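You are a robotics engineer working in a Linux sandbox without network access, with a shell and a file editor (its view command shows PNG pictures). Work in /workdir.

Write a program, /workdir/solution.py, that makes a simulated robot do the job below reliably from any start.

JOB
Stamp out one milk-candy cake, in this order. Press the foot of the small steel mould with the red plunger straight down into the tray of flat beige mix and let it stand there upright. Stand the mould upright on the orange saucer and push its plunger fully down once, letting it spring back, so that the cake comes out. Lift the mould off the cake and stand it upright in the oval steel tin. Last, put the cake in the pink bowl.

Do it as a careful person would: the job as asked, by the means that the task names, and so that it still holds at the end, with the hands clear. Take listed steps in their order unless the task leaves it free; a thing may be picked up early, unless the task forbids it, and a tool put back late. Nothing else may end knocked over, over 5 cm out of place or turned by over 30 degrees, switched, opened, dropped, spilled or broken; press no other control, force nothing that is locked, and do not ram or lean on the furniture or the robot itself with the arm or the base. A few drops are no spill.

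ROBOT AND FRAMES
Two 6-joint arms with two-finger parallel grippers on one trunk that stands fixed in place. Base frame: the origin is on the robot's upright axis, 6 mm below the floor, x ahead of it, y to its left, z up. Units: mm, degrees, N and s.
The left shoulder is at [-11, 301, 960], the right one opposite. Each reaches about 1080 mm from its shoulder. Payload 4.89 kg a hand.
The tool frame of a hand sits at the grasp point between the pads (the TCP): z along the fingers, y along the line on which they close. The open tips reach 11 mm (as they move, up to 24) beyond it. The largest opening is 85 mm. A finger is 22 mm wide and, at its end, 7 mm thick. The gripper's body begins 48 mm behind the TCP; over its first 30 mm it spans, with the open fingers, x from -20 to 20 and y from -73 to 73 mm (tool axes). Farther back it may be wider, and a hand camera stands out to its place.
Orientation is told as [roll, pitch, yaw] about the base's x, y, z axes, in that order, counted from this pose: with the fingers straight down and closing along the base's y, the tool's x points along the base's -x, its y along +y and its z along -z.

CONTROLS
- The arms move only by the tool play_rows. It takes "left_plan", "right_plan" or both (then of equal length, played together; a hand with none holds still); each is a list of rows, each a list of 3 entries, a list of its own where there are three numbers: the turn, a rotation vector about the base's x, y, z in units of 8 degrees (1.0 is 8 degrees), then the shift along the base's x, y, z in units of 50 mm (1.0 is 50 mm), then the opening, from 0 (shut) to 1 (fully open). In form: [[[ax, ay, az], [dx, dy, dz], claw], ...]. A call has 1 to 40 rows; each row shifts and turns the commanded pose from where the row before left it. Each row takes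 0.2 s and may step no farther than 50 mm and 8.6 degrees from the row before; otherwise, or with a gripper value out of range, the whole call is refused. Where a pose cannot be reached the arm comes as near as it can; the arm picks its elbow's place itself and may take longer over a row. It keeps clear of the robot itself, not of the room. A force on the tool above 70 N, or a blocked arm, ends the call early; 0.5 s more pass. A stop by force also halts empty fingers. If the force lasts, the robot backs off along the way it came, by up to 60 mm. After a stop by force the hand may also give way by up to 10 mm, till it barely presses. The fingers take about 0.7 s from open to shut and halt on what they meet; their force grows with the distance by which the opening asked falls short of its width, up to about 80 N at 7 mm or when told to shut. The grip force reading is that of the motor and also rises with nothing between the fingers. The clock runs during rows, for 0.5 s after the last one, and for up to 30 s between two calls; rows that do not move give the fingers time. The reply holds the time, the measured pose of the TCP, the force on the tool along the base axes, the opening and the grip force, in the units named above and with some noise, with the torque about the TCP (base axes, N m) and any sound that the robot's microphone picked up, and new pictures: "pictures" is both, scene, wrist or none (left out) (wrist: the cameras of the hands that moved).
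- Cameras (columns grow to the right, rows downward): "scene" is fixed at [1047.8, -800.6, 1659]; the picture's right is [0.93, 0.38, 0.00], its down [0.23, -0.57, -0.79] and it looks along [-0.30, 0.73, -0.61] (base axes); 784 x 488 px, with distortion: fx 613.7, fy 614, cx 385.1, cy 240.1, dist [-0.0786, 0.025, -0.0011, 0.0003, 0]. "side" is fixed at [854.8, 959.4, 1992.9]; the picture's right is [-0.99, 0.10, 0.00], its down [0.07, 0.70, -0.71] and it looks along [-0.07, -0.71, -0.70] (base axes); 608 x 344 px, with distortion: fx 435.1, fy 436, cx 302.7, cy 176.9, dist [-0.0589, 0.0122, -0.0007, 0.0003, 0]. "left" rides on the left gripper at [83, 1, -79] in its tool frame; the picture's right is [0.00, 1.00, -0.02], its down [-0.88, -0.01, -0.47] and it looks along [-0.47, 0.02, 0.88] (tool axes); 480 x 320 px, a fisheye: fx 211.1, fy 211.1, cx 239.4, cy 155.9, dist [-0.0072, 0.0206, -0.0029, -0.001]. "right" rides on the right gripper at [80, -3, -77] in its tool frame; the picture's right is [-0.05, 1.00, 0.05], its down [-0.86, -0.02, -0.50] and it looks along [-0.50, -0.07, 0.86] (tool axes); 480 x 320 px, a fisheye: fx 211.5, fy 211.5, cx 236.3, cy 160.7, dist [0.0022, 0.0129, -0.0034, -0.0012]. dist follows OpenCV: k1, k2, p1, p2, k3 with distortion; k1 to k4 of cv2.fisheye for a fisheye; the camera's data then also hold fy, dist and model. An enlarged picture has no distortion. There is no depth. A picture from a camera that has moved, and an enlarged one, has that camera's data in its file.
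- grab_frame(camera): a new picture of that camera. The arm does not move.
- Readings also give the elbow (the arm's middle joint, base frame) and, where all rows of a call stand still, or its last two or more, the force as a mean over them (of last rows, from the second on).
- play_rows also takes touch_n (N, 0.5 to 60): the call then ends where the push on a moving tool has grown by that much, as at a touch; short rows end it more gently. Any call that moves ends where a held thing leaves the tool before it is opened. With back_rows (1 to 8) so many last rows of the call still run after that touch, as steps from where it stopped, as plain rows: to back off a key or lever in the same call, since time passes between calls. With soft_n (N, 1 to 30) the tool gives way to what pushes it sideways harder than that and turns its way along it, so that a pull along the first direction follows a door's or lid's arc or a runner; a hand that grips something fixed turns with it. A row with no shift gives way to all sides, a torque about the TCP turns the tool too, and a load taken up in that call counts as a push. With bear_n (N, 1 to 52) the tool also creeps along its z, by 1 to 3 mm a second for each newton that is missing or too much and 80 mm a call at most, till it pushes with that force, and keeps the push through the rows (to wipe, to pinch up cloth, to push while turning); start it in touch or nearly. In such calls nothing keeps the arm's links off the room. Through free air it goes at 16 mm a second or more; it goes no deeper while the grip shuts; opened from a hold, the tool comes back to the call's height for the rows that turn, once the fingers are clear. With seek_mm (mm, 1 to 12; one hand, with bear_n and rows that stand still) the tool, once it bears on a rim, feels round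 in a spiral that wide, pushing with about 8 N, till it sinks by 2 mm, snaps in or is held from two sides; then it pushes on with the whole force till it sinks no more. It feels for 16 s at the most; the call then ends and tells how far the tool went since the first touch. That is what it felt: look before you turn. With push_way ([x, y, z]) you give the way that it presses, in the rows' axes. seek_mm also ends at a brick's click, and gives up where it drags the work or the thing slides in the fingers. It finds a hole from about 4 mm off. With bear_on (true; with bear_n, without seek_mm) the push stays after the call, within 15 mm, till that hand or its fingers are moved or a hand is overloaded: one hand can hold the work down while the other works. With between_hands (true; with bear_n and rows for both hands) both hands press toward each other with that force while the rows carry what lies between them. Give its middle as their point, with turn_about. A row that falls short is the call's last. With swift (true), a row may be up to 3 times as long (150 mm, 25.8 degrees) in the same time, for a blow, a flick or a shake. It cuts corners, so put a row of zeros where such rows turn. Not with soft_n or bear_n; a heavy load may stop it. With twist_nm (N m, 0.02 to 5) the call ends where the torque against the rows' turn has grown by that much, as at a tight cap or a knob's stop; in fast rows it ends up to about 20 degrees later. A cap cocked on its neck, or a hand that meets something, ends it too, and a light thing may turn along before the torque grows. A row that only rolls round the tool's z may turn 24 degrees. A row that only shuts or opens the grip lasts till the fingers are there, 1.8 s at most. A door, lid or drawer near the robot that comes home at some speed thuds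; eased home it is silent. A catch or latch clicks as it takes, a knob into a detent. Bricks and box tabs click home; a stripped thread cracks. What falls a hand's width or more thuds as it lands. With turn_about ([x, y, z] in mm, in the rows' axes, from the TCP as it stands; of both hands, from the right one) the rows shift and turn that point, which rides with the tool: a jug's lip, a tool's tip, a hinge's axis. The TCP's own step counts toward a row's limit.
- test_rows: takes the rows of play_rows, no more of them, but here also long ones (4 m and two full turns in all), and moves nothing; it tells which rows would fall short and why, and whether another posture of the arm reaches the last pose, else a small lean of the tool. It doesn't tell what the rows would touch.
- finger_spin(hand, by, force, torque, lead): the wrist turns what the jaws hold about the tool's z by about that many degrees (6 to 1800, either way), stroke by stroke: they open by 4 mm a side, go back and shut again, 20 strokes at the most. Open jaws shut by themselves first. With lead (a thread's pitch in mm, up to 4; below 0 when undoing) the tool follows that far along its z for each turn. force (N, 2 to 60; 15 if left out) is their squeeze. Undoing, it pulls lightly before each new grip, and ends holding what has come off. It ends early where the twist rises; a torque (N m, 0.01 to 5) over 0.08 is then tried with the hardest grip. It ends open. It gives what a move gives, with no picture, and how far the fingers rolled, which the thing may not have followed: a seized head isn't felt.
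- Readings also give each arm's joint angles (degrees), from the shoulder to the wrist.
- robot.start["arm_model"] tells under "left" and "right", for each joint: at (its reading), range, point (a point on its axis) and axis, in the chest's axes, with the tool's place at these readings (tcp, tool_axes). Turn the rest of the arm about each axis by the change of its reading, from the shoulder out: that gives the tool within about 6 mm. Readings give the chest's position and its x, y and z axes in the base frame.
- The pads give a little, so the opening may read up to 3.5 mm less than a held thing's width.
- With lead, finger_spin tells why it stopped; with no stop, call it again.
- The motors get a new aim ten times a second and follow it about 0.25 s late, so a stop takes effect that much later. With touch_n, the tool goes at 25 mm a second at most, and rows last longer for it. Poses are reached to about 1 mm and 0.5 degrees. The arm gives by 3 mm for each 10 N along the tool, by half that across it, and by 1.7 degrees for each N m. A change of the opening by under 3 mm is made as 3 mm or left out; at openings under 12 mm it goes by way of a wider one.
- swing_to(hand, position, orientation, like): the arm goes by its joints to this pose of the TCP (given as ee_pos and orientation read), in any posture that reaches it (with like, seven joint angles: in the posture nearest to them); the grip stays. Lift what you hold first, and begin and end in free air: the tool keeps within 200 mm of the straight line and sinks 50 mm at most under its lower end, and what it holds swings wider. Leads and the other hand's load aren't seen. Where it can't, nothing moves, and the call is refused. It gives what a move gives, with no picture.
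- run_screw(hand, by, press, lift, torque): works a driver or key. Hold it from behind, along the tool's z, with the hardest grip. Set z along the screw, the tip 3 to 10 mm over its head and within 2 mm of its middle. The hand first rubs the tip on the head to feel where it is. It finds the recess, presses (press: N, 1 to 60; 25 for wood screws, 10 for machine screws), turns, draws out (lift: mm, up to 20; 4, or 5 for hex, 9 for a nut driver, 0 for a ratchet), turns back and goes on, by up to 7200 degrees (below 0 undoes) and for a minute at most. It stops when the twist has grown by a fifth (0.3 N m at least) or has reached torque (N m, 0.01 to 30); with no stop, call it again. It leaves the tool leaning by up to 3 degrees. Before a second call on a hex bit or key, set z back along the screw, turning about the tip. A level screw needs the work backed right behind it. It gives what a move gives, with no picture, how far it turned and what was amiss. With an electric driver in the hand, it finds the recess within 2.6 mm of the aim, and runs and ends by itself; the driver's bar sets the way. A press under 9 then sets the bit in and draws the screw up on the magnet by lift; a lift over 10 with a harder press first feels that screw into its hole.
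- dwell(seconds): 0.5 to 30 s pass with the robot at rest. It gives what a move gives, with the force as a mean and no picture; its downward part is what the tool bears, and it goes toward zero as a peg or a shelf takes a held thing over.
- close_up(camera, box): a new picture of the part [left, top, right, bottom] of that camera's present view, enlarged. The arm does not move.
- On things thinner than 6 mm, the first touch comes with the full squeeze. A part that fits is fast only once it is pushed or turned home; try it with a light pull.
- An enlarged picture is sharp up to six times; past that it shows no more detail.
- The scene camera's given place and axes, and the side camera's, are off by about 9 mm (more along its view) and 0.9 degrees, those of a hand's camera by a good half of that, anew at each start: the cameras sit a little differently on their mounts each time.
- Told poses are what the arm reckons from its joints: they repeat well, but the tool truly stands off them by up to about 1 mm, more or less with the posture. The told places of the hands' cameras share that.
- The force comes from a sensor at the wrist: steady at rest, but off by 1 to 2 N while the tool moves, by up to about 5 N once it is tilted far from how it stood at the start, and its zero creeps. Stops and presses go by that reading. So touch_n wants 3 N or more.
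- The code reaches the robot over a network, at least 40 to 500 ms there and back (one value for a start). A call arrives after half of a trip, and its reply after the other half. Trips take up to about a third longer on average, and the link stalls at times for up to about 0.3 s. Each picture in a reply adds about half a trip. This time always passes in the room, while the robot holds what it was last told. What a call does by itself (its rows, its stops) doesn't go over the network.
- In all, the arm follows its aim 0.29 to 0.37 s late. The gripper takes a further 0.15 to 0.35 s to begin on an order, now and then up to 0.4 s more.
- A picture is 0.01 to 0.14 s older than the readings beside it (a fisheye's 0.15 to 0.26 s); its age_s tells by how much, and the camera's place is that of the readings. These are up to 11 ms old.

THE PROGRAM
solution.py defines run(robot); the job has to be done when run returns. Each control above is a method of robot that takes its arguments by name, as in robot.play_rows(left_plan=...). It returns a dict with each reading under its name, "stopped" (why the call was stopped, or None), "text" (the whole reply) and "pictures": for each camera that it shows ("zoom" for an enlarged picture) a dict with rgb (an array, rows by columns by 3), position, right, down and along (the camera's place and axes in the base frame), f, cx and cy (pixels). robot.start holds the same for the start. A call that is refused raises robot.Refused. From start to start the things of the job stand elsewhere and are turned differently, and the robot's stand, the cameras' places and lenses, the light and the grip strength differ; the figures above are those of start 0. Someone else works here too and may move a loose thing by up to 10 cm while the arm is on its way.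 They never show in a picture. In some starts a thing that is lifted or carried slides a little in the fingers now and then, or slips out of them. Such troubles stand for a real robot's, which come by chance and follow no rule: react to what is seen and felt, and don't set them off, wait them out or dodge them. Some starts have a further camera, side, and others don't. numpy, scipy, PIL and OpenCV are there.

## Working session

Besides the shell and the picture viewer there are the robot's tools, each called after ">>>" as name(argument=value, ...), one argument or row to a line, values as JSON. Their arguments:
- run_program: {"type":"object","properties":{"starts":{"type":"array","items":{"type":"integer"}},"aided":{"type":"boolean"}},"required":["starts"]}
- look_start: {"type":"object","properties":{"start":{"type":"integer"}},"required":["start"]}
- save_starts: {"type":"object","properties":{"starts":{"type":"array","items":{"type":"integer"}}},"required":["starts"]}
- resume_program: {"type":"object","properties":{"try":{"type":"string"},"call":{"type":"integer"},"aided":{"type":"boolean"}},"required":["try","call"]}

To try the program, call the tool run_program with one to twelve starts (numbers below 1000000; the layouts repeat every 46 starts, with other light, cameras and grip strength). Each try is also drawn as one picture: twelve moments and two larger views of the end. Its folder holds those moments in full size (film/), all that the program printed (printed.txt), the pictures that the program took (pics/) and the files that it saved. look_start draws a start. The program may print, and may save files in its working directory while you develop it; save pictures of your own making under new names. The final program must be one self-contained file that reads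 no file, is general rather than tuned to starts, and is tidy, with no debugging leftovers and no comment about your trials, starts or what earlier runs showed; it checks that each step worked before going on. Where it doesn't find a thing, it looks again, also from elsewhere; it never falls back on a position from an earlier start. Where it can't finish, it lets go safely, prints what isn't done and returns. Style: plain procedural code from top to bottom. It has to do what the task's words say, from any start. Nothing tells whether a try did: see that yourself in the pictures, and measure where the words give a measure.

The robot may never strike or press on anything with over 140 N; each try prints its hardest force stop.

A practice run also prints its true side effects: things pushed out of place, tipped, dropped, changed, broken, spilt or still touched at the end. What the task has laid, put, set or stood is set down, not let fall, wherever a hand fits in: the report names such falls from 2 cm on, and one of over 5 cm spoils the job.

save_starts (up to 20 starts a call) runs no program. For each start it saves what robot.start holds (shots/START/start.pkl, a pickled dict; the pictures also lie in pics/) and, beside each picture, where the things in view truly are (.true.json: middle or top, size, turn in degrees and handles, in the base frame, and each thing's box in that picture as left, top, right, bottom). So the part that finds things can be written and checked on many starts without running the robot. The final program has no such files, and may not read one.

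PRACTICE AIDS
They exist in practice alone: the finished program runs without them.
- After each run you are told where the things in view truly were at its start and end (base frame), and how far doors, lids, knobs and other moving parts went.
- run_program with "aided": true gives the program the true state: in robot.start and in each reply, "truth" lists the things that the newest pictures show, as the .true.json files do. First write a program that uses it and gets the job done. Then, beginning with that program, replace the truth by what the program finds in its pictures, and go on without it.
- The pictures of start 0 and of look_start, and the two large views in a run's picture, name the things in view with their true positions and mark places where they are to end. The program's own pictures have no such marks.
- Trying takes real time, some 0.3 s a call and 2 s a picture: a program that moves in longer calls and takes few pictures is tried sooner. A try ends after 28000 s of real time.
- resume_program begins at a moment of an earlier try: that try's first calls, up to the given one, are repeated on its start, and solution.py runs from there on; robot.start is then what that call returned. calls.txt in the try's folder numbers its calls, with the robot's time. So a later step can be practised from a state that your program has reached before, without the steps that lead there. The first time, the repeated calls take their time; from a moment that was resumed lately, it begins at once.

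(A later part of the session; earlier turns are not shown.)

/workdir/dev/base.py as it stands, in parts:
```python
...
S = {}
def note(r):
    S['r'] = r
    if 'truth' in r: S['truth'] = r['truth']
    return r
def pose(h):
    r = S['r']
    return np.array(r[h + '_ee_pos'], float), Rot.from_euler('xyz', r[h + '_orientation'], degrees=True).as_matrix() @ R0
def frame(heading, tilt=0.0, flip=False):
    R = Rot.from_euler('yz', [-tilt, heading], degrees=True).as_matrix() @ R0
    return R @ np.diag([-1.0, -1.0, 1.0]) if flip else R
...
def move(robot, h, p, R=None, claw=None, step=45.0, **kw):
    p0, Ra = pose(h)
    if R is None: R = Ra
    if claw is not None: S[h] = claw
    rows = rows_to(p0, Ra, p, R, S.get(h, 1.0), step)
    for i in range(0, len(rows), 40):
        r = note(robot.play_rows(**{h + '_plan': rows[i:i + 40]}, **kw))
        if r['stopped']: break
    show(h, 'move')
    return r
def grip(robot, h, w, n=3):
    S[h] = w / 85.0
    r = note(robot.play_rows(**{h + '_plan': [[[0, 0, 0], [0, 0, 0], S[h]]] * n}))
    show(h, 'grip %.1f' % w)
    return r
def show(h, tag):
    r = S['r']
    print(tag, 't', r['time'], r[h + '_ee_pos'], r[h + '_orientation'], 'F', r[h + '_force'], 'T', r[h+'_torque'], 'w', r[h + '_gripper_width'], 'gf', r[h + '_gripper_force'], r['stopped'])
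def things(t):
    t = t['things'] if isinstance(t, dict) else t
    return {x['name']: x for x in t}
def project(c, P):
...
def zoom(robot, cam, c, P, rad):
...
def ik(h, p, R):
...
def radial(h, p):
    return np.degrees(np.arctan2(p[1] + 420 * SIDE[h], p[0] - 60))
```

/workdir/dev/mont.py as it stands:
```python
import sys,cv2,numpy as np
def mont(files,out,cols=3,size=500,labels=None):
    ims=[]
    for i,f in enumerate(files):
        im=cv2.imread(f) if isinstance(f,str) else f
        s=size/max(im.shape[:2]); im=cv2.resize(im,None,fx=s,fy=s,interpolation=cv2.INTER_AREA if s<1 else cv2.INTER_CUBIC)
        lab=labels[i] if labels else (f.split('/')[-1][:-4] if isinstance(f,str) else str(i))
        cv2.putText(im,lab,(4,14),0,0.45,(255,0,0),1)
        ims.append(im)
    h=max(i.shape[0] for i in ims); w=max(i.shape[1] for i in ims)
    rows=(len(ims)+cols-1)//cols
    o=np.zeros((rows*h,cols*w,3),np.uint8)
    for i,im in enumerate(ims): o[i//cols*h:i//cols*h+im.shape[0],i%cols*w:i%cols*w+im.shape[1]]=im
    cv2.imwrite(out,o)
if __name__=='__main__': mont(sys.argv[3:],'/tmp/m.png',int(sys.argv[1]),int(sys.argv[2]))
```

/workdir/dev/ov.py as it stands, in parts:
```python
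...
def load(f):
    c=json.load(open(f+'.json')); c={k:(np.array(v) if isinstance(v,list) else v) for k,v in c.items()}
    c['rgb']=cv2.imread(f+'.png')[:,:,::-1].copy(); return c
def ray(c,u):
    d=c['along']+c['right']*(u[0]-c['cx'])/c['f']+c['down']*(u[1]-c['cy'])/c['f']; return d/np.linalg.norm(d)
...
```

```bash
cd /workdir; cut -c1-200 runs/005_start24/printed.txt | head -34 | tail -29; cat runs/005_start24/calls.txt | tr '\n' ';' | sed 's/play_rows/p/g' | cut -c1-2000; python3 dev/mont.py 4 390 runs/005_start24/pics/*zoom*.png
```

```text
move t 16.9 [660.3, -166.7, 864.4] [-0.1, 44.8, 157.1] F [-0.2, 1.2, -1.3] T [-0.18, -0.16, -0.11] w 51.2 gf 0.0 None
grip 0.0 t 19.2 [660.3, -166.6, 864.1] [-0.2, 45.1, 157.0] F [-0.2, 1.1, -1.1] T [-0.17, -0.16, -0.1] w 16.8 gf 49.8 None
move t 22.3 [660.5, -166.8, 955.1] [-0.2, 45.0, 157.0] F [0.0, 1.0, -2.3] T [-0.17, -0.16, -0.13] w 16.8 gf 49.8 None
lifted t 24.3 [660.6, -166.9, 955.0] [-0.2, 45.0, 157.0] F [-0.2, 1.1, -2.6] T [-0.2, -0.21, -0.14] w 16.8 gf 49.7 None
   lifted [('polvoron mould', [670.0, -171.0, 941.0], 67.0, 0, None, [902.0, 981.0], [52.0, 38.0, 79.0]), ('mould plunger', [670.0, -171.0, 998.0], None, None, -0.0, None, None)]
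move t 27.3 [642.7, 99.5, 950.5] [0.5, 45.0, 171.8] F [-0.2, 0.8, -2.1] T [-0.09, -0.2, -0.09] w 16.8 gf 49.8 None
move t 28.8 [642.4, 99.0, 886.4] [0.1, 45.4, 172.1] F [-0.1, 1.3, -1.8] T [-0.15, -0.12, -0.13] w 16.8 gf 49.4 None
move t 31.1 [642.9, 99.6, 881.0] [-0.1, 45.1, 172.0] F [-0.1, 0.8, -0.3] T [-0.12, -0.19, -0.09] w 16.8 gf 49.8 stopped in row 7 (left hand): the force on the tool changed by as much as was asked; the
   pressed [('polvoron mould', [653.0, 98.0, 867.0], 81.0, 0, None, [828.0, 907.0], [52.0, 38.0, 79.0]), ('mould plunger', [653.0, 98.0, 924.0], None, None, -0.0, None, None)]
grip 50.0 t 34.1 [642.9, 99.5, 881.0] [-0.1, 45.1, 171.9] F [0.1, 1.0, -1.3] T [-0.13, -0.13, -0.09] w 50.4 gf 0.1 None
   released [('polvoron mould', [653.0, 98.0, 867.0], 81.0, 0, None, [828.0, 907.0], [52.0, 38.0, 79.0]), ('mould plunger', [653.0, 98.0, 924.0], None, None, -0.0, None, None)]
   stood [('polvoron mould', [653.0, 98.0, 867.0], 81.0, 0, None, [828.0, 907.0], [52.0, 38.0, 79.0]), ('mould plunger', [653.0, 98.0, 924.0], None, None, -0.0, None, None)]
grip 0.0 t 41.0 [642.8, 99.5, 880.8] [-0.1, 45.0, 171.9] F [0.0, 1.1, -1.4] T [-0.13, -0.16, -0.12] w 16.8 gf 49.4 None
move t 42.6 [641.9, 99.7, 971.1] [-0.1, 44.9, 171.5] F [-0.1, 1.3, -2.5] T [-0.17, -0.21, -0.16] w 16.8 gf 49.5 None
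lifted t 44.6 [642.0, 99.7, 970.9] [-0.1, 44.9, 171.6] F [-0.2, 1.0, -2.4] T [-0.13, -0.2, -0.13] w 16.8 gf 49.7 None
   lifted [('polvoron mould', [653.0, 98.0, 957.0], 81.0, 0, None, [918.0, 997.0], [52.0, 38.0, 79.0]), ('mould plunger', [653.0, 98.0, 1014.0], None, None, -0.0, None, None)]
move t 48.6 [717.9, 434.5, 953.0] [0.3, 45.1, -157.7] F [-1.0, 0.4, -1.7] T [0.01, -0.22, -0.06] w 16.8 gf 50.0 None
move t 50.1 [716.3, 433.1, 883.3] [-0.5, 45.1, -158.2] F [-0.5, 1.3, -1.6] T [-0.1, -0.12, -0.12] w 16.8 gf 49.8 None
move t 53.2 [717.6, 434.3, 869.1] [0.1, 44.9, -158.3] F [-0.5, 0.7, -0.3] T [0.01, -0.21, -0.09] w 16.8 gf 49.8 stopped in row 10 (left hand): the force on the tool changed by as much as was asked; th
stopped in row 10 (left hand): the force on the tool changed by as much as was asked; the commanded pose now lies on the row's line, as far along as the tool got
grip 50.0 t 55.5 [717.6, 434.3, 869.1] [0.2, 44.9, -158.3] F [-0.8, 0.7, -0.9] T [-0.03, -0.16, -0.08] w 50.4 gf 0.0 None
   on saucer [('polvoron mould', [728.0, 438.0, 856.0], 111.0, 0, None, [816.0, 895.0], [52.0, 38.0, 79.0]), ('mould plunger', [728.0, 438.0, 912.0], None, None, -0.0, None, None)]
move t 57.9 [658.1, 410.9, 936.6] [0.0, 44.6, -157.9] F [-0.3, 1.0, -1.3] T [-0.05, -0.14, -0.09] w 50.4 gf 0.0 None
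move t 60.1 [657.8, 410.6, 997.0] [0.2, 45.2, -157.8] F [-0.3, 0.7, -1.8] T [0.01, -0.2, -0.09] w 0.0 gf 39.6 None
move t 61.6 [719.8, 434.7, 960.9] [0.2, 45.1, -157.8] F [-0.9, 0.9, -0.9] T [-0.07, -0.2, -0.12] w 0.0 gf 38.8 None
move t 66.7 [719.5, 434.6, 929.4] [0.0, 45.2, -157.9] F [-0.5, 0.9, 1.0] T [-0.05, -0.17, -0.09] w 0.0 gf 40.3 stopped in row 20 (left hand): the force on the tool changed by as much as was asked; the
   pushed [('polvoron mould', [728.0, 438.0, 856.0], 111.0, 0, None, [816.0, 895.0], [52.0, 38.0, 79.0]), ('mould plunger', [728.0, 438.0, 901.0], None, None, 11.2, None, None)]
move t 70.9 [719.5, 434.5, 970.4] [-0.2, 44.7, -158.1] F [-0.5, 0.9, -1.2] T [-0.04, -0.15, -0.1] w 0.0 gf 39.1 None
   back [('polvoron mould', [728.0, 438.0, 856.0], 111.0, 0, None, [816.0, 895.0], [52.0, 38.0, 79.0]), ('mould plunger', [728.0, 438.0, 912.0], None, None, -0.0, None, None)]
1 3.5 s p;2 6.1 s p;3 9.8 s p;4 12.2 s p;5 16.9 s p;6 19.2 s p;7 19.7 s close_up;8 20.4 s close_up;9 22.3 s p;10 24.3 s dwell;11 24.7 s grab_frame;12 27.3 s p;13 28.8 s p;14 31.1 s p;15 31.6 s grab_frame;16 34.1 s p;17 34.6 s grab_frame;18 37.8 s dwell;19 38.2 s grab_frame;20 41.0 s p;21 42.6 s p;22 44.6 s dwell;23 45.0 s grab_frame;24 45.7 s close_up;25 48.6 s p;26 50.1 s p;27 53.2 s p;28 55.5 s p;29 56.0 s grab_frame;30 57.9 s p;31 60.1 s p;32 61.6 s p;33 66.7 s p;34 67.1 s grab_frame;35 67.8 s close_up;36 70.9 s p;37 71.4 s grab_frame;38 72.1 s close_up;39 74.6 s p;40 80.1 s p;41 82.5 s p;42 87.4 s p;43 89.3 s dwell;44 89.8 s grab_frame;45 90.5 s close_up;46 96.0 s p;47 97.5 s p;48 99.9 s p;49 102.9 s p;50 104.6 s p;51 105.1 s grab_frame;52 105.8 s close_up;53 106.5 s close_up;54 108.2 s p;55 112.7 s p;56 114.6 s p;57 115.2 s close_up;
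```

View /tmp/m.png

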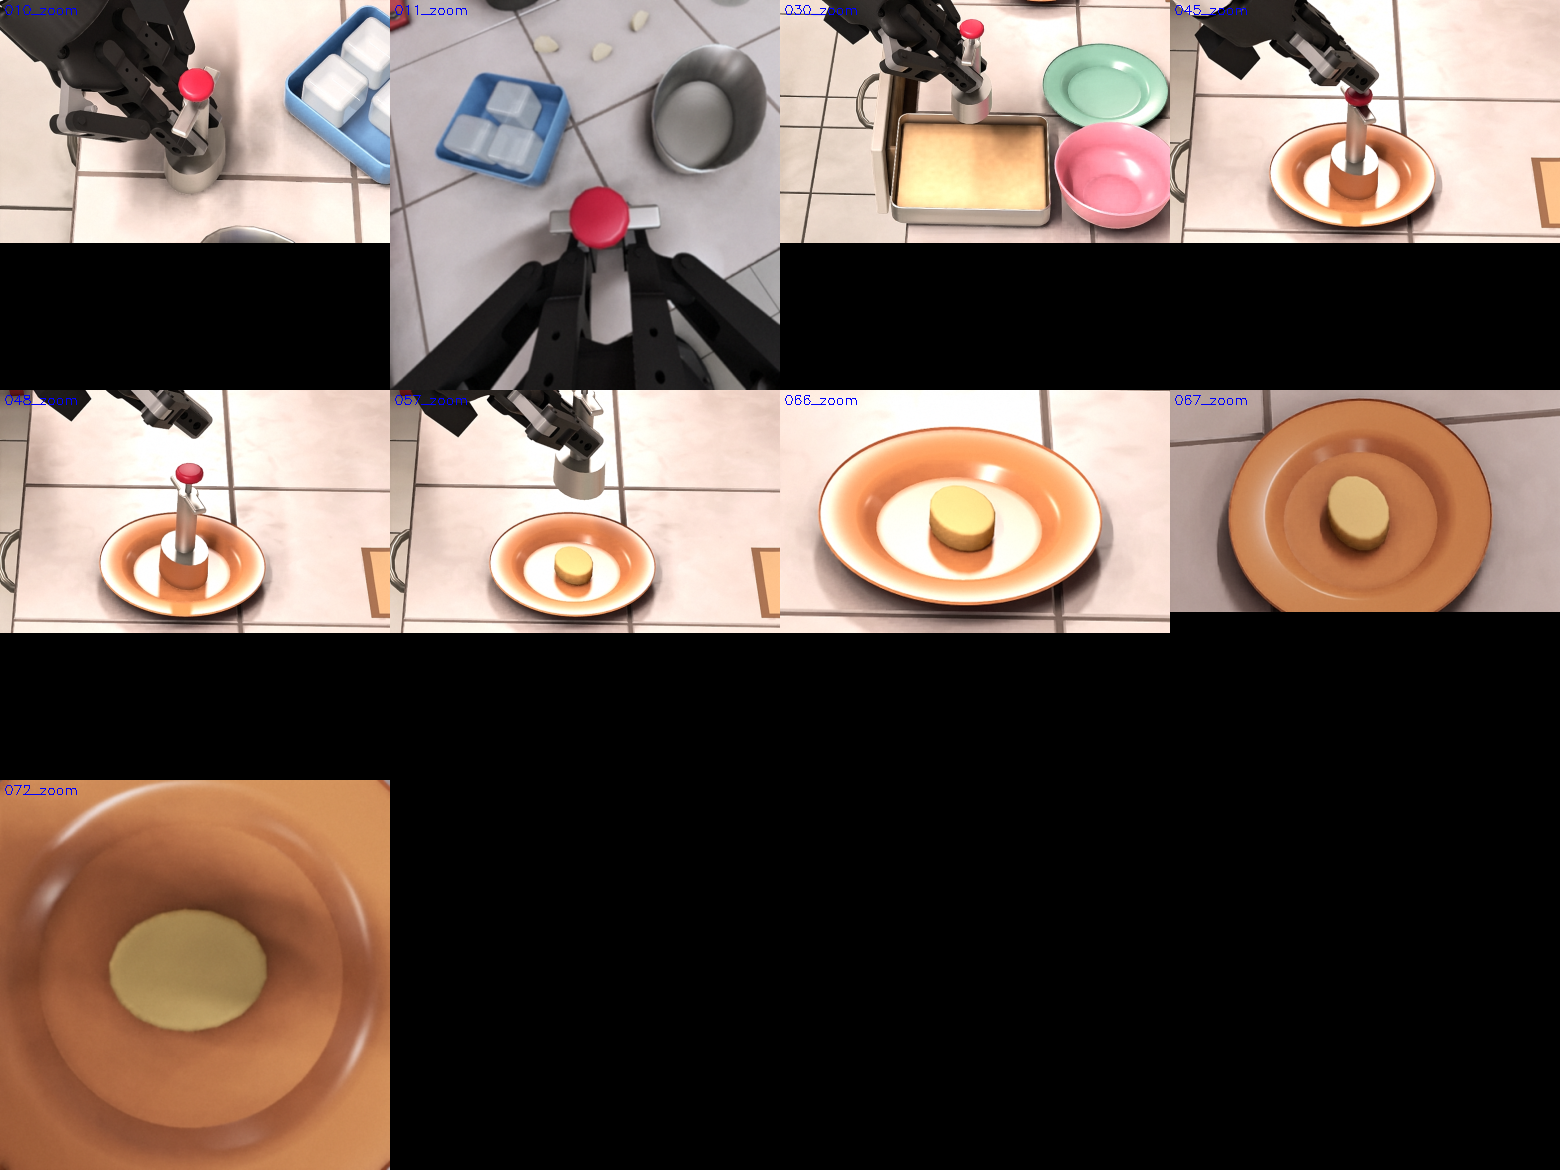

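```bash
cd /workdir; python3 - <<'E'
import sys; sys.path.insert(0,'dev')
from ov import *
c=load('runs/005_start24/pics/072_zoom'); print({k:v for k,v in c.items() if k!='rgb'},c['rgb'].shape)
hsv=cv2.cvtColor(cv2.GaussianBlur(c['rgb'],(3,3),0),cv2.COLOR_RGB2HSV_FULL)
m=((hsv[...,0]>24)&(hsv[...,0]<50)).astype(np.uint8)
ct=max(cv2.findContours(m,cv2.RETR_EXTERNAL,cv2.CHAIN_APPROX_NONE)[0],key=cv2.contourArea)[:,0]
for z in (826,828,830):
    P=np.array([c['position']+ray(c,u)*(z-c['position'][2])/ray(c,u)[2] for u in ct])
    print(z,cv2.fitEllipse(P[:,:2].astype(np.float32)))
c=load('runs/005_start24/pics/066_zoom')
hsv=cv2.cvtColor(cv2.GaussianBlur(c['rgb'],(3,3),0),cv2.COLOR_RGB2HSV_FULL)
print(c['f']/np.linalg.norm(c['position']-[728,438,824]), np.degrees(np.arcsin((c['position'][2]-824)/np.linalg.norm(c['position']-[728,438,824]))))
cv2.imwrite('/tmp/m.png',cv2.resize(c['rgb'][170:350,270:460,::-1],None,fx=3,fy=3,interpolation=cv2.INTER_CUBIC))
E
cat > dev/e4.py <<'E'
def run(robot):
    note(robot.start)
    h = 'left'; S[h] = 0.6
    note(robot.dwell(seconds=0.5))
    c = np.array([728, 438.3, 816.])
    R = frame(-69, 0)
    move(robot, h, c + [0, 0, 90], R)
    move(robot, h, c + [0, 0, 27], R, touch_n=5)
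    for w in (31, 30, 29, 28.5, 28, 27.5, 27, 26.5, 26, 25.5, 25, 24.5, 24, 23.5, 23, 22):
        grip(robot, h, 36, 1)
        r = grip(robot, h, w, 3)
        note(robot.dwell(seconds=1)); show(h, '    dwell')
        if r[h + '_gripper_force'] > 14: break
    print(r['text'])
    move(robot, h, c + [0, 0, 50], R)
    robot.close_up(camera=h, box=[160, 100, 320, 260])
    move(robot, h, c + [0, 0, 27], R, touch_n=5)
    grip(robot, h, 50)
    move(robot, h, c + [0, 0, 70], R)
    robot.close_up(camera=h, box=[180, 80, 300, 200])
    print([t['name'] for t in S['truth']])
E
cat dev/base.py dev/e4.py > solution.py
```

```text
{'position': array([728.8, 431.9, 991.4]), 'right': array([ 0.319 , -0.9463, -0.0526]), 'down': array([-0.9478, -0.3188, -0.0119]), 'along': array([-0.0055,  0.0537, -0.9985]), 'f': 783.8, 'cx': 229.6, 'cy': 232.8, 'age_s': 0.182} (480, 480, 3)
826 ((727.572021484375, 440.6148376464844), (30.26068878173828, 39.73082733154297), 19.869131088256836)
828 ((727.5868530273438, 440.50946044921875), (29.89478302001953, 39.25040054321289), 19.8691349029541)
830 ((727.6017456054688, 440.4040832519531), (29.52886962890625, 38.769981384277344), 19.86916160583496)
4.015350047080595 37.28783301826142
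```

>>> resume_program(
  try="005_start24",
  call=56,
  aided=true,
)

```text
start 24: the program ran to its end; ended at 161 s after 24 calls; force stops 0; side effects: none; picture: runs/006_start24/film.png
truly, at the start (base frame, mm): polvoron mould middle [670.0, -171.0, 851.0], turned 67.0 degrees; polvoron mix top [653.0, 98.0, 827.0], turned -180.0 degrees; saucer middle [727.0, 438.0, 820.0], turned 46.0 degrees; mould plunger middle [670.0, -171.0, 907.0], slid to -0.0 (shut 0.0, open 11.0); oval flan tin middle [720.0, -288.0, 828.0], turned 131.0 degrees; melamine bowl middle [797.0, 72.0, 837.0], turned -166.0 degrees; tray of polvoron mix middle [653.0, 98.0, 825.0], turned -180.0 degrees; ice block middle [764.0, -126.0, 831.0], turned -132.0 degrees; ice block middle [792.0, -95.0, 831.0], turned -132.0 degrees; ice tub middle [793.0, -124.0, 825.0], turned -132.0 degrees; ice block middle [810.0, -138.0, 831.0], turned -132.0 degrees; saucer middle [797.0, 225.0, 820.0], turned -180.0 degrees; garlic clove middle [850.0, -248.0, 817.0], turned -86.0 degrees
truly, at the end (base frame, mm): polvoron mould middle [720.0, -288.0, 854.0], turned 60.0 degrees; polvoron mix top [653.0, 98.0, 827.0], turned -180.0 degrees; saucer middle [727.0, 438.0, 820.0], turned 46.0 degrees; mould plunger middle [720.0, -288.0, 911.0], slid to -0.0 (shut 0.0, open 11.0); oval flan tin middle [720.0, -288.0, 828.0], turned 131.0 degrees; melamine bowl middle [797.0, 72.0, 837.0], turned -166.0 degrees; saucer middle [797.0, 225.0, 820.0], turned -180.0 degrees; lined paper pouch middle [951.0, 435.0, 811.0], its own corners [[881.0, 482.0, 811.0], [881.0, 388.0, 811.0], [1021.0, 389.0, 811.0], [1020.0, 482.0, 811.0]], 100% lying open; baking cabinet right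 drawer middle [682.0, 378.0, 624.0], slid to 59.5 (shut 0.0, open 306.0); soup sachet middle [636.0, 452.0, 602.0], turned -90.0 degrees; sealer time dial middle [1027.0, 521.0, 846.0], turned to 0.0 degrees (shut 0.0, open 240.0); baking cabinet left drawer middle [740.0, 677.0, 624.0], slid to 0.0 (shut 0.0, open 306.0); tray of polvoron mix middle [653.0, 98.0, 825.0], turned -180.0 degrees; lined paper pouch middle [1109.0, 436.0, 811.0], its own corners [[1039.0, 482.0, 811.0], [1040.0, 389.0, 811.0], [1180.0, 390.0, 811.0], [1179.0, 483.0, 811.0]], 100% lying open; impulse sealer middle [1057.0, 643.0, 853.0], turned -90.0 degrees; bowl cabinet left drawer middle [743.0, 80.0, 624.0], slid to 0.0 (shut 0.0, open 306.0)
truly, parts that move: mould plunger slides from 0 (shut) to 11 (open) mm: -0 at the start, -0 to 11.2 on the way, -0 at the end; bowl cabinet right drawer slides from 0 (shut) to 306 (open) mm: 0 at the start, 0 to 0 on the way, 0 at the end; bowl cabinet left drawer slides from 0 (shut) to 306 (open) mm: 0 at the start, 0 to 0 on the way, 0 at the end; baking cabinet right drawer slides from 0 (shut) to 306 (open) mm: 59.5 at the start, 59.5 to 59.5 on the way, 59.5 at the end; sealer time dial turns from 0 (shut) to 240 (open) degrees: 0 at the start, 0 to 0 on the way, 0 at the end; baking cabinet left drawer slides from 0 (shut) to 306 (open) mm: 0 at the start, 0 to 0 on the way, 0 at the end
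] [0.0, -0.1, -69.2] F [-0.1, 0.2, -0.1] T [-0.04, -0.01, 0.02] w 30.0 gf 1.9 None
grip 36.0 t 142.5 [727.7, 438.1, 842.7] [0.0, -0.1, -69.2] F [-0.2, 0.0, 0.0] T [-0.01, -0.02, 0.01] w 35.7 gf 0.2 None
grip 28.5 t 145.1 [727.8, 438.1, 842.8] [0.0, -0.1, -69.2] F [-0.1, 0.1, -0.1] T [-0.02, -0.01, 0.01] w 38.4 gf 0.0 stopped in row 3 (left hand): the held thing left the tool; the commanded pose is now the measured one
    dwell t 147.0 [727.7, 438.1, 842.8] [0.0, -0.1, -69.2] F [-0.1, 0.0, 0.0] T [-0.02, -0.01, 0.01] w 38.4 gf 0.0 None
grip 36.0 t 148.7 [727.7, 438.1, 842.9] [0.0, -0.1, -69.2] F [-0.3, -0.1, -0.1] T [0.0, -0.04, 0.01] w 35.9 gf 0.0 None
grip 28.0 t 150.8 [727.7, 438.1, 842.9] [0.0, -0.1, -69.2] F [-0.3, 0.1, 0.0] T [-0.02, -0.04, 0.01] w 30.0 gf 16.3 None
    dwell t 152.8 [727.7, 438.1, 842.9] [0.0, -0.1, -69.2] F [-0.2, 0.2, -0.3] T [-0.04, -0.02, 0.01] w 30.0 gf 16.8 None
time: 150.8
left_ee_pos: [727.7, 438.1, 842.9]
left_orientation: [0.0, -0.1, -69.2]
left_force: [-0.3, 0.1, 0.0]
left_mean force: [-0.27, 0.11, -0.07]
left_torque: [-0.02, -0.04, 0.01]
left_gripper_width: 30.0
left_gripper_force: 16.3
left_joint angles: [-13.2, 33.7, 0.0, 92.0, 125.7, 89.9, -82.4]
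left_elbow: [291.3, 467.1, 1314.0]
right_ee_pos: [399.6, -450.0, 1161.2]
right_orientation: [0.0, 0.1, -0.1]
right_force: [0.6, -0.4, -0.2]
right_mean force: [0.53, -0.23, -0.17]
right_torque: [0.07, 0.08, 0.0]
right_gripper_width: 85.3
right_gripper_force: 0.0
right_joint angles: [-28.2, -24.2, 0.0, 106.0, 81.8, 90.0, -28.1]
right_elbow: [-90.1, -332.0, 1347.9]
left joints allow a turn about the tool's z of: [90.0, -250.0]
chest position: [-0.1, -0.1, 960.0]
chest axes: [[1.0, 0.0, 0.0], [0.0, 1.0, 0.0], [0.0, 0.0, 1.0]]
move t 154.1 [727.6, 438.2, 866.1] [0.0, -0.1, -69.2] F [-0.4, 0.0, -0.5] T [0.0, -0.05, -0.03] w 30.0 gf 16.7 None
move t 156.8 [728.7, 438.2, 843.4] [-0.1, -0.1, -68.7] F [-0.2, 0.2, -0.1] T [-0.03, -0.02, 0.01] w 30.0 gf 16.8 None
grip 50.0 t 159.2 [728.7, 438.2, 843.5] [-0.1, -0.1, -68.7] F [-0.2, 0.1, 0.2] T [-0.01, -0.03, 0.0] w 50.0 gf 0.0 None
move t 160.5 [727.6, 438.3, 885.2] [0.1, 0.4, -69.2] F [0.1, 0.2, 0.0] T [-0.02, 0.04, -0.02] w 50.0 gf 0.1 None
['polvoron mould', 'polvoron mix', 'saucer', 'mould plunger', 'oval flan tin', 'melamine bowl', 'saucer', 'lined paper pouch', 'baking cabinet right drawer', 'soup sachet', 'sealer time dial', 'soup sachet', 'baking cabinet left drawer', 'tray of polvoron mix', 'lined paper pouch', 'impulse sealer']
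```

View /tmp/m.png

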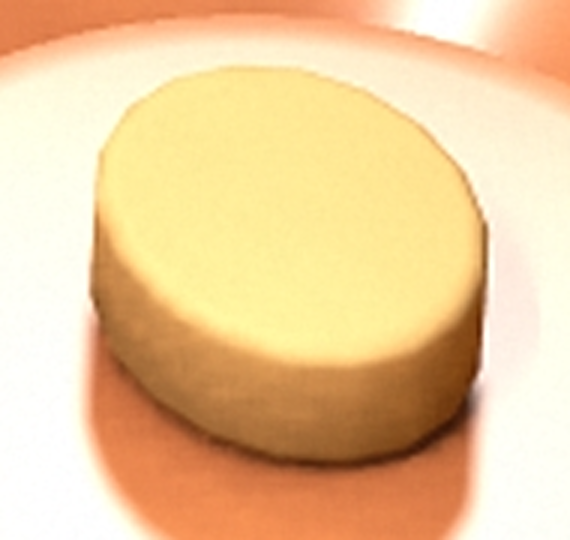

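```bash
cd /workdir; cut -c1-200 runs/006_start24/printed.txt | head -18 | sed 's/\[.*\] w/ w/'; python3 dev/mont.py 4 480 runs/006_start24/pics/*zoom*.png
```

```text
move t 119.8  w 51.2 gf 0.2 None
move t 123.4  w 51.2 gf 0.0 None
grip 36.0 t 125.1  w 36.3 gf 0.0 None
grip 31.0 t 127.2  w 31.3 gf 0.1 None
    dwell t 129.2  w 31.3 gf 0.1 None
grip 36.0 t 130.9  w 36.3 gf 0.0 None
grip 30.0 t 133.0  w 30.4 gf 0.1 None
    dwell t 135.0  w 30.4 gf 0.1 None
grip 36.0 t 136.7  w 36.3 gf 0.1 None
grip 29.0 t 138.8  w 30.0 gf 2.4 None
    dwell t 140.8  w 30.0 gf 1.9 None
grip 36.0 t 142.5  w 35.7 gf 0.2 None
grip 28.5 t 145.1  w 38.4 gf 0.0 stopped in row 3 (left hand): the held thing left the tool; the commanded pose is no
    dwell t 147.0  w 38.4 gf 0.0 None
grip 36.0 t 148.7  w 35.9 gf 0.0 None
grip 28.0 t 150.8  w 30.0 gf 16.3 None
    dwell t 152.8  w 30.0 gf 16.8 None
time: 150.8
```

View /tmp/m.png

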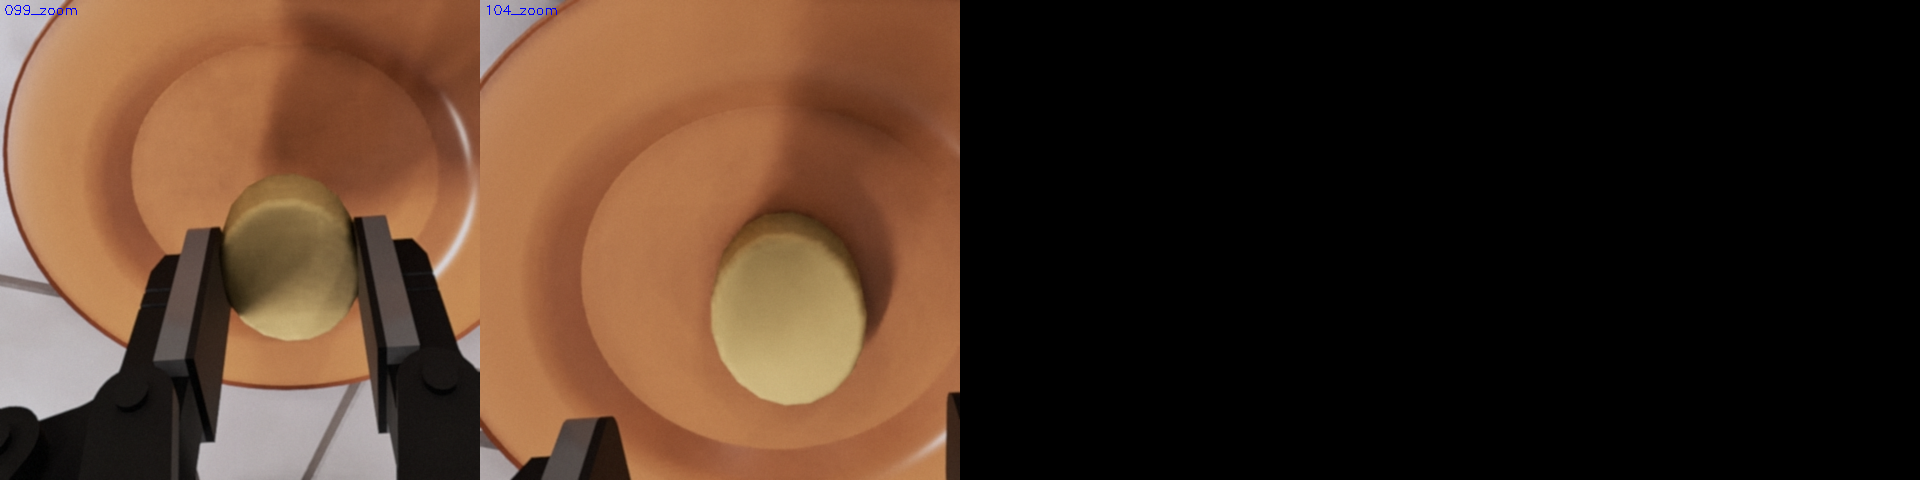

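```bash
cd /workdir; cat > dev/e4.py <<'E'
def g2(robot, h, ws):
    r = note(robot.play_rows(**{h + '_plan': [[[0, 0, 0], [0, 0, 0], w / 85] for w in ws]})); S[h] = ws[-1] / 85
    print(ws, r['time'], r[h + '_gripper_width'], r[h + '_gripper_force'], r['stopped'])
    return r
def run(robot):
    note(robot.start)
    h = 'left'; S[h] = 0.6
    note(robot.dwell(seconds=0.5))
    c = np.array([728, 438.3, 816.])
    R = frame(-69, 0)
    move(robot, h, c + [0, 0, 90], R)
    move(robot, h, c + [0, 0, 26], R, touch_n=5)
    for w in (29.6, 29.4, 29.2, 29.0, 28.9, 28.8, 28.7, 28.6, 28.5, 28.3, 28.0, 27.5, 29, 29, 28.8, 28.8):
        r = g2(robot, h, [w + 4, w, w, w])
    move(robot, h, c + [0, 0, 60], R)
    move(robot, h, c + [0, -100, 80], R)
    move(robot, h, c + [0, 0, 70], frame(-69, 30))
    note(robot.dwell(seconds=10)); show(h, 'dwell')
    robot.close_up(camera=h, box=[160, 100, 320, 260])
    move(robot, h, c + [0, 0, 40], R)
    move(robot, h, c + [0, 0, 26], R, touch_n=5)
    g2(robot, h, [40, 0, 0, 0])
    move(robot, h, c + [0, 0, 56], R)
    grip(robot, h, 50)
    move(robot, h, c + [0, 0, 70], R)
    robot.close_up(camera=h, box=[180, 80, 300, 200])
E
cat dev/base.py dev/e4.py > solution.py
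```

```text
(no output)
```

>>> resume_program(
  try="005_start24",
  call=56,
)

```text
start 24: the program ran to its end; ended at 189 s after 31 calls; force stops 0; side effects: polvoron cake was let fall 3 cm into its place; picture: runs/007_start24/film.png
truly, at the start (base frame, mm): polvoron mould middle [670.0, -171.0, 851.0], turned 67.0 degrees; polvoron mix top [653.0, 98.0, 827.0], turned -180.0 degrees; saucer middle [727.0, 438.0, 820.0], turned 46.0 degrees; mould plunger middle [670.0, -171.0, 907.0], slid to -0.0 (shut 0.0, open 11.0); oval flan tin middle [720.0, -288.0, 828.0], turned 131.0 degrees; melamine bowl middle [797.0, 72.0, 837.0], turned -166.0 degrees; tray of polvoron mix middle [653.0, 98.0, 825.0], turned -180.0 degrees; ice block middle [764.0, -126.0, 831.0], turned -132.0 degrees; ice block middle [792.0, -95.0, 831.0], turned -132.0 degrees; ice tub middle [793.0, -124.0, 825.0], turned -132.0 degrees; ice block middle [810.0, -138.0, 831.0], turned -132.0 degrees; saucer middle [797.0, 225.0, 820.0], turned -180.0 degrees; garlic clove middle [850.0, -248.0, 817.0], turned -86.0 degrees
truly, at the end (base frame, mm): polvoron mould middle [720.0, -288.0, 854.0], turned 60.0 degrees; polvoron mix top [653.0, 98.0, 827.0], turned -180.0 degrees; saucer middle [727.0, 438.0, 820.0], turned 46.0 degrees; mould plunger middle [720.0, -288.0, 911.0], slid to -0.0 (shut 0.0, open 11.0); oval flan tin middle [720.0, -288.0, 828.0], turned 131.0 degrees; melamine bowl middle [797.0, 72.0, 837.0], turned -166.0 degrees; saucer middle [797.0, 225.0, 820.0], turned -180.0 degrees; lined paper pouch middle [951.0, 435.0, 811.0], its own corners [[881.0, 482.0, 811.0], [881.0, 388.0, 811.0], [1021.0, 389.0, 811.0], [1020.0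, 482.0, 811.0]], 100% lying open; baking cabinet right drawer middle [682.0, 378.0, 624.0], slid to 59.5 (shut 0.0, open 306.0); soup sachet middle [636.0, 452.0, 602.0], turned -90.0 degrees; sealer time dial middle [1027.0, 521.0, 846.0], turned to 0.0 degrees (shut 0.0, open 240.0); tray of polvoron mix middle [653.0, 98.0, 825.0], turned -180.0 degrees; baking cabinet left drawer middle [740.0, 677.0, 624.0], slid to 0.0 (shut 0.0, open 306.0); lined paper pouch middle [1109.0, 436.0, 811.0], its own corners [[1039.0, 482.0, 811.0], [1040.0, 389.0, 811.0], [1180.0, 390.0, 811.0], [1179.0, 483.0, 811.0]], 100% lying open; impulse sealer middle [1057.0, 643.0, 853.0], turned -90.0 degrees; bowl cabinet left drawer middle [743.0, 80.0, 624.0], slid to 0.0 (shut 0.0, open 306.0)
truly, parts that move: mould plunger slides from 0 (shut) to 11 (open) mm: -0 at the start, -0 to -0 on the way, -0 at the end; baking cabinet right drawer slides from 0 (shut) to 306 (open) mm: 59.5 at the start, 59.5 to 59.5 on the way, 59.5 at the end; sealer time dial turns from 0 (shut) to 240 (open) degrees: 0 at the start, 0 to 0 on the way, 0 at the end; baking cabinet left drawer slides from 0 (shut) to 306 (open) mm: 0 at the start, 0 to 0 on the way, 0 at the end; bowl cabinet left drawer slides from 0 (shut) to 306 (open) mm: 0 at the start, 0 to 0 on the way, 0 at the end
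move t 119.8 [727.8, 438.4, 906.2] [0.2, 0.0, -69.2] F [-0.5, -0.2, -0.4] T [0.03, -0.07, -0.02] w 51.2 gf 0.2 None
move t 123.4 [727.4, 438.3, 841.7] [0.0, -0.3, -69.0] F [-0.3, -0.1, 0.1] T [0.01, -0.03, 0.0] w 51.2 gf 0.0 None
[33.6, 29.6, 29.6, 29.6] 125.7 30.4 3.1 None
[33.4, 29.4, 29.4, 29.4] 128.3 30.4 3.1 None
[33.2, 29.2, 29.2, 29.2] 130.8 30.4 4.5 None
[33.0, 29.0, 29.0, 29.0] 133.4 30.4 4.8 None
[32.9, 28.9, 28.9, 28.9] 136.0 30.4 4.1 None
[32.8, 28.8, 28.8, 28.8] 138.7 30.4 46.8 None
[32.7, 28.7, 28.7, 28.7] 140.6 30.4 3.7 None
[32.6, 28.6, 28.6, 28.6] 141.9 30.4 4.9 stopped in row 2 (left hand): the held thing left the tool; the commanded pose is now the measured one
[32.5, 28.5, 28.5, 28.5] 143.9 30.4 16.3 None
[32.3, 28.3, 28.3, 28.3] 146.5 30.4 17.9 None
[32.0, 28.0, 28.0, 28.0] 148.4 30.4 16.5 None
[31.5, 27.5, 27.5, 27.5] 150.3 30.4 19.4 None
[33, 29, 29, 29] 152.7 30.4 3.5 None
[33, 29, 29, 29] 155.2 30.4 4.1 None
[32.8, 28.8, 28.8, 28.8] 157.8 30.4 4.9 None
[32.8, 28.8, 28.8, 28.8] 160.4 30.4 4.2 None
move t 161.7 [727.7, 438.7, 876.0] [0.1, -0.3, -68.9] F [-0.5, 0.3, -0.8] T [-0.03, -0.06, -0.02] w 30.4 gf 4.7 None
move t 163.4 [728.0, 338.2, 895.5] [0.2, 0.3, -68.9] F [-0.5, 0.7, -0.1] T [-0.1, -0.06, 0.0] w 30.4 gf 4.2 None
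move t 165.4 [728.7, 438.3, 886.5] [0.0, -30.1, -69.2] F [-0.2, 0.2, -1.1] T [-0.1, -0.07, -0.03] w 30.4 gf 4.7 None
dwell t 176.4 [728.7, 438.2, 886.4] [0.0, -30.1, -69.3] F [-0.2, 0.3, -1.1] T [-0.11, -0.08, -0.04] w 30.4 gf 4.9 None
move t 179.0 [728.1, 438.3, 856.2] [-0.2, 0.1, -69.2] F [0.1, 0.0, 0.1] T [0.0, 0.01, -0.01] w 30.4 gf 4.5 None
move t 180.7 [727.2, 438.1, 842.4] [0.2, 0.0, -68.7] F [-0.6, 0.1, 1.6] T [-0.04, 0.0, 0.01] w 30.4 gf 4.5 None
[40, 0, 0, 0] 183.6 30.4 49.9 None
move t 184.9 [728.1, 438.3, 871.7] [0.1, -0.1, -69.2] F [-0.4, 0.1, -0.7] T [-0.01, -0.04, -0.01] w 30.4 gf 49.9 None
grip 50.0 t 187.1 [728.1, 438.3, 871.9] [0.1, -0.1, -69.2] F [-0.3, 0.0, -0.3] T [-0.01, -0.03, -0.02] w 50.4 gf 0.0 None
move t 188.4 [728.0, 438.1, 885.7] [-0.3, 0.1, -68.7] F [-0.4, 0.3, -0.5] T [-0.03, -0.03, -0.03] w 50.4 gf 0.0 None
```

```bash
cd /workdir; cut -c1-200 runs/007_start24/printed.txt | head -18
```

```text
move t 119.8 [727.8, 438.4, 906.2] [0.2, 0.0, -69.2] F [-0.5, -0.2, -0.4] T [0.03, -0.07, -0.02] w 51.2 gf 0.2 None
move t 123.4 [727.4, 438.3, 841.7] [0.0, -0.3, -69.0] F [-0.3, -0.1, 0.1] T [0.01, -0.03, 0.0] w 51.2 gf 0.0 None
[33.6, 29.6, 29.6, 29.6] 125.7 30.4 3.1 None
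[33.4, 29.4, 29.4, 29.4] 128.3 30.4 3.1 None
[33.2, 29.2, 29.2, 29.2] 130.8 30.4 4.5 None
[33.0, 29.0, 29.0, 29.0] 133.4 30.4 4.8 None
[32.9, 28.9, 28.9, 28.9] 136.0 30.4 4.1 None
[32.8, 28.8, 28.8, 28.8] 138.7 30.4 46.8 None
[32.7, 28.7, 28.7, 28.7] 140.6 30.4 3.7 None
[32.6, 28.6, 28.6, 28.6] 141.9 30.4 4.9 stopped in row 2 (left hand): the held thing left the tool; the commanded pose is now the measured one
[32.5, 28.5, 28.5, 28.5] 143.9 30.4 16.3 None
[32.3, 28.3, 28.3, 28.3] 146.5 30.4 17.9 None
[32.0, 28.0, 28.0, 28.0] 148.4 30.4 16.5 None
[31.5, 27.5, 27.5, 27.5] 150.3 30.4 19.4 None
[33, 29, 29, 29] 152.7 30.4 3.5 None
[33, 29, 29, 29] 155.2 30.4 4.1 None
[32.8, 28.8, 28.8, 28.8] 157.8 30.4 4.9 None
[32.8, 28.8, 28.8, 28.8] 160.4 30.4 4.2 None
```

```bash
cd /workdir
cat > dev/e5.py <<'E'
def hd_for(h, p, t, rel):
    hd = radial(h, p)
    for i in range(6): hd = ik(h, p, frame(hd, t, True))[0] + rel
    return hd
def run(robot):
    note(robot.start)
    T = things(robot.start['truth'][::-1]); P = robot.start['pictures']
    kn = np.array(T['mould plunger']['centre']); out = []
    def snap(h, tag, box):
        z = robot.close_up(camera=h, box=box)
        out.append(dict(tag=tag, hand=h, pic=z['pictures']['zoom'], pose=pose(h), w=S['r'][h + '_gripper_width'], knob=kn))
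    for h in ('left', 'right'):
        for w in (85, 40):
            grip(robot, h, w)
            snap(h, 'pad', [140, 170, 340, 290])
        grip(robot, h, 85)
    h = 'right'
    move(robot, 'left', [400, 520, 1300])
    move(robot, h, [550, -250, kn[2] + 200], frame(-70, 0))
    d = np.array([550, -250]) - P['side']['position'][:2]
    move(robot, h, [550, -250, kn[2] + 200], frame(radial(h, kn) + 20, 0, True))
    for t, rel, back, up, lat in [(45, 15, 60, 0, 0), (45, 15, 60, 150, 0), (10, 15, 90, 0, 0), (10, 80, 90, 0, 50), (10, 150, 90, 0, -50), (10, 150, 90, 120, 0), (45, 90, 120, 0, 0), (55, 20, 150, -40, 60), (55, 20, 150, -40, -60)]:
        R = frame(hd_for(h, kn, t, rel), t, True)
        move(robot, h, kn - back * R[:, 2] + [0, 0, up] + lat * R[:, 1], R)
        note(robot.dwell(seconds=0.5))
        p, Rm = pose(h)
        c0 = P[h]; note0 = S['r']; S['r'] = robot.start; p0, Rs = pose(h); S['r'] = note0
        M = Rm @ Rs.T
        c = dict(c0, position=p + M @ (c0['position'] - p0), right=M @ c0['right'], down=M @ c0['down'], along=M @ c0['along'])
        u = project(c, kn)[0]
        snap(h, 'knob', [int(max(0, u[0] - 50)), int(max(0, u[1] - 50)), int(min(480, u[0] + 50)), int(min(320, u[1] + 50))])
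    p = np.array([600, -150, kn[2] + 220]); move(robot, h, p)
    for cam in ('side', 'scene'):
        v = p - P[cam]['position']; v /= np.linalg.norm(v)
        if v[1] > 0: continue
        zt = np.array([0.5, 0, -1.0]); zt -= v * (zt @ v); zt /= np.linalg.norm(zt)
        R = np.stack([np.cross(v, zt), v, zt], 1)
        move(robot, h, p, R, claw=30 / 85); note(robot.dwell(seconds=0.5))
        z = zoom(robot, cam, P[cam], p - 70 * zt, 150)
        out.append(dict(tag='side', hand=h, pic=z['pictures']['zoom'], pose=pose(h), w=30))
        R = np.stack([-v, np.cross(zt, -v), zt], 1)
        move(robot, h, p, R); note(robot.dwell(seconds=0.5))
        z = zoom(robot, cam, P[cam], p - 70 * zt, 150)
        out.append(dict(tag='front', hand=h, pic=z['pictures']['zoom'], pose=pose(h), w=30))
    pickle.dump(out, open('cal.pkl', 'wb'))
    print(' ' * 3000)
E
cat dev/base.py dev/e5.py > solution.py
```

```text
(no output)
```

>>> run_program(
  starts=[1,7,29],
  aided=true,
)

```text
start 1: the program ran to its end; ended at 60 s after 47 calls; force stops 0; side effects: none; picture: runs/008_start1/film.png
truly, at the start (base frame, mm): polvoron mould middle [604.0, -120.0, 859.0], turned 163.0 degrees; polvoron mix top [754.0, 121.0, 835.0], turned 174.0 degrees; saucer middle [781.0, 411.0, 827.0], turned -95.0 degrees; mould plunger middle [604.0, -120.0, 915.0], slid to -0.0 (shut 0.0, open 11.0); oval flan tin middle [675.0, -376.0, 836.0], turned -149.0 degrees; melamine bowl middle [899.0, 70.0, 845.0], turned -168.0 degrees; garlic clove middle [827.0, -272.0, 825.0], turned -34.0 degrees
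truly, at the end (base frame, mm): polvoron mould middle [604.0, -120.0, 859.0], turned 163.0 degrees; polvoron mix top [754.0, 121.0, 835.0], turned 174.0 degrees; saucer middle [781.0, 411.0, 827.0], turned -95.0 degrees; mould plunger middle [604.0, -120.0, 915.0], slid to -0.0 (shut 0.0, open 11.0); oval flan tin middle [675.0, -376.0, 836.0], turned -149.0 degrees; melamine bowl middle [899.0, 70.0, 845.0], turned -168.0 degrees; garlic clove middle [827.0, -272.0, 825.0], turned -34.0 degrees; garlic clove middle [853.0, -233.0, 826.0], turned -86.0 degrees; ice block middle [894.0, -117.0, 840.0], turned 159.0 degrees; ice block middle [889.0, -68.0, 840.0], turned 159.0 degrees; ice tub middle [902.0, -95.0, 834.0], turned 159.0 degrees; tray of polvoron mix middle [754.0, 121.0, 833.0], turned 174.0 degrees; ice block middle [930.0, -84.0, 840.0], turned 159.0 degrees
truly, parts that move: mould plunger slides from 0 (shut) to 11 (open) mm: -0 at the start, -0 to -0 on the way, -0 at the end; bowl cabinet right drawer slides from 0 (shut) to 304 (open) mm: 0 at the start, 0 to 0 on the way, 0 at the end

start 7: the program ran to its end; ended at 56 s after 47 calls; force stops 0; side effects: none; picture: runs/008_start7/film.png
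truly, at the start (base frame, mm): polvoron mould middle [637.0, -203.0, 883.0], turned 171.0 degrees; polvoron mix top [691.0, 119.0, 859.0], turned -169.0 degrees; saucer middle [648.0, 269.0, 850.0], turned -73.0 degrees; mould plunger middle [637.0, -203.0, 942.0], slid to -0.0 (shut 0.0, open 12.0); oval flan tin middle [732.0, -327.0, 859.0], turned 68.0 degrees; melamine bowl middle [927.0, 81.0, 869.0], turned -13.0 degrees; tray of polvoron mix middle [691.0, 119.0, 856.0], turned -169.0 degrees; saucer middle [834.0, 248.0, 850.0], turned -180.0 degrees
truly, at the end (base frame, mm): polvoron mould middle [637.0, -203.0, 883.0], turned 171.0 degrees; polvoron mix top [691.0, 119.0, 859.0], turned -169.0 degrees; saucer middle [648.0, 269.0, 850.0], turned -73.0 degrees; mould plunger middle [637.0, -203.0, 942.0], slid to -0.0 (shut 0.0, open 12.0); oval flan tin middle [732.0, -327.0, 859.0], turned 68.0 degrees; melamine bowl middle [927.0, 81.0, 869.0], turned -13.0 degrees; ice block middle [770.0, -71.0, 863.0], turned 123.0 degrees; ice block middle [795.0, -29.0, 863.0], turned 123.0 degrees; ice tub middle [789.0, -59.0, 855.0], turned 123.0 degrees; ice block middle [818.0, -66.0, 863.0], turned 123.0 degrees; garlic clove middle [844.0, -282.0, 849.0], turned -36.0 degrees; tray of polvoron mix middle [691.0, 119.0, 856.0], turned -169.0 degrees; drinking glass middle [813.0, -421.0, 882.0], turned 121.0 degrees
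truly, parts that move: mould plunger slides from 0 (shut) to 12 (open) mm: -0 at the start, -0 to -0 on the way, -0 at the end; bowl cabinet right drawer slides from 0 (shut) to 316 (open) mm: 0 at the start, 0 to 0 on the way, 0 at the end

start 29: the program ran to its end; ended at 61 s after 47 calls; force stops 0; side effects: none; picture: runs/008_start29/film.png
truly, at the start (base frame, mm): polvoron mould middle [667.0, -445.0, 963.0], turned 10.0 degrees; polvoron mix top [797.0, -24.0, 936.0], turned 173.0 degrees; saucer middle [766.0, 273.0, 927.0], turned -45.0 degrees; mould plunger middle [667.0, -445.0, 1026.0], slid to -0.0 (shut 0.0, open 13.0); oval flan tin middle [722.0, -224.0, 937.0], turned 168.0 degrees; melamine bowl middle [993.0, -57.0, 947.0], turned -165.0 degrees
truly, at the end (base frame, mm): polvoron mould middle [667.0, -445.0, 963.0], turned 10.0 degrees; polvoron mix top [797.0, -24.0, 936.0], turned 173.0 degrees; saucer middle [766.0, 273.0, 927.0], turned -45.0 degrees; mould plunger middle [667.0, -445.0, 1026.0], slid to -0.0 (shut 0.0, open 13.0); oval flan tin middle [722.0, -224.0, 937.0], turned 168.0 degrees; melamine bowl middle [993.0, -57.0, 947.0], turned -165.0 degrees; tray of polvoron mix middle [797.0, -24.0, 934.0], turned 173.0 degrees; ice block middle [910.0, -175.0, 940.0], turned 152.0 degrees; ice block middle [909.0, -232.0, 940.0], turned 152.0 degrees
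truly, parts that move: mould plunger slides from 0 (shut) to 13 (open) mm: -0 at the start, -0 to -0 on the way, -0 at the end; bowl cabinet right drawer slides from 0 (shut) to 343 (open) mm: 0 at the start, 0 to 0 on the way, 0 at the end
```

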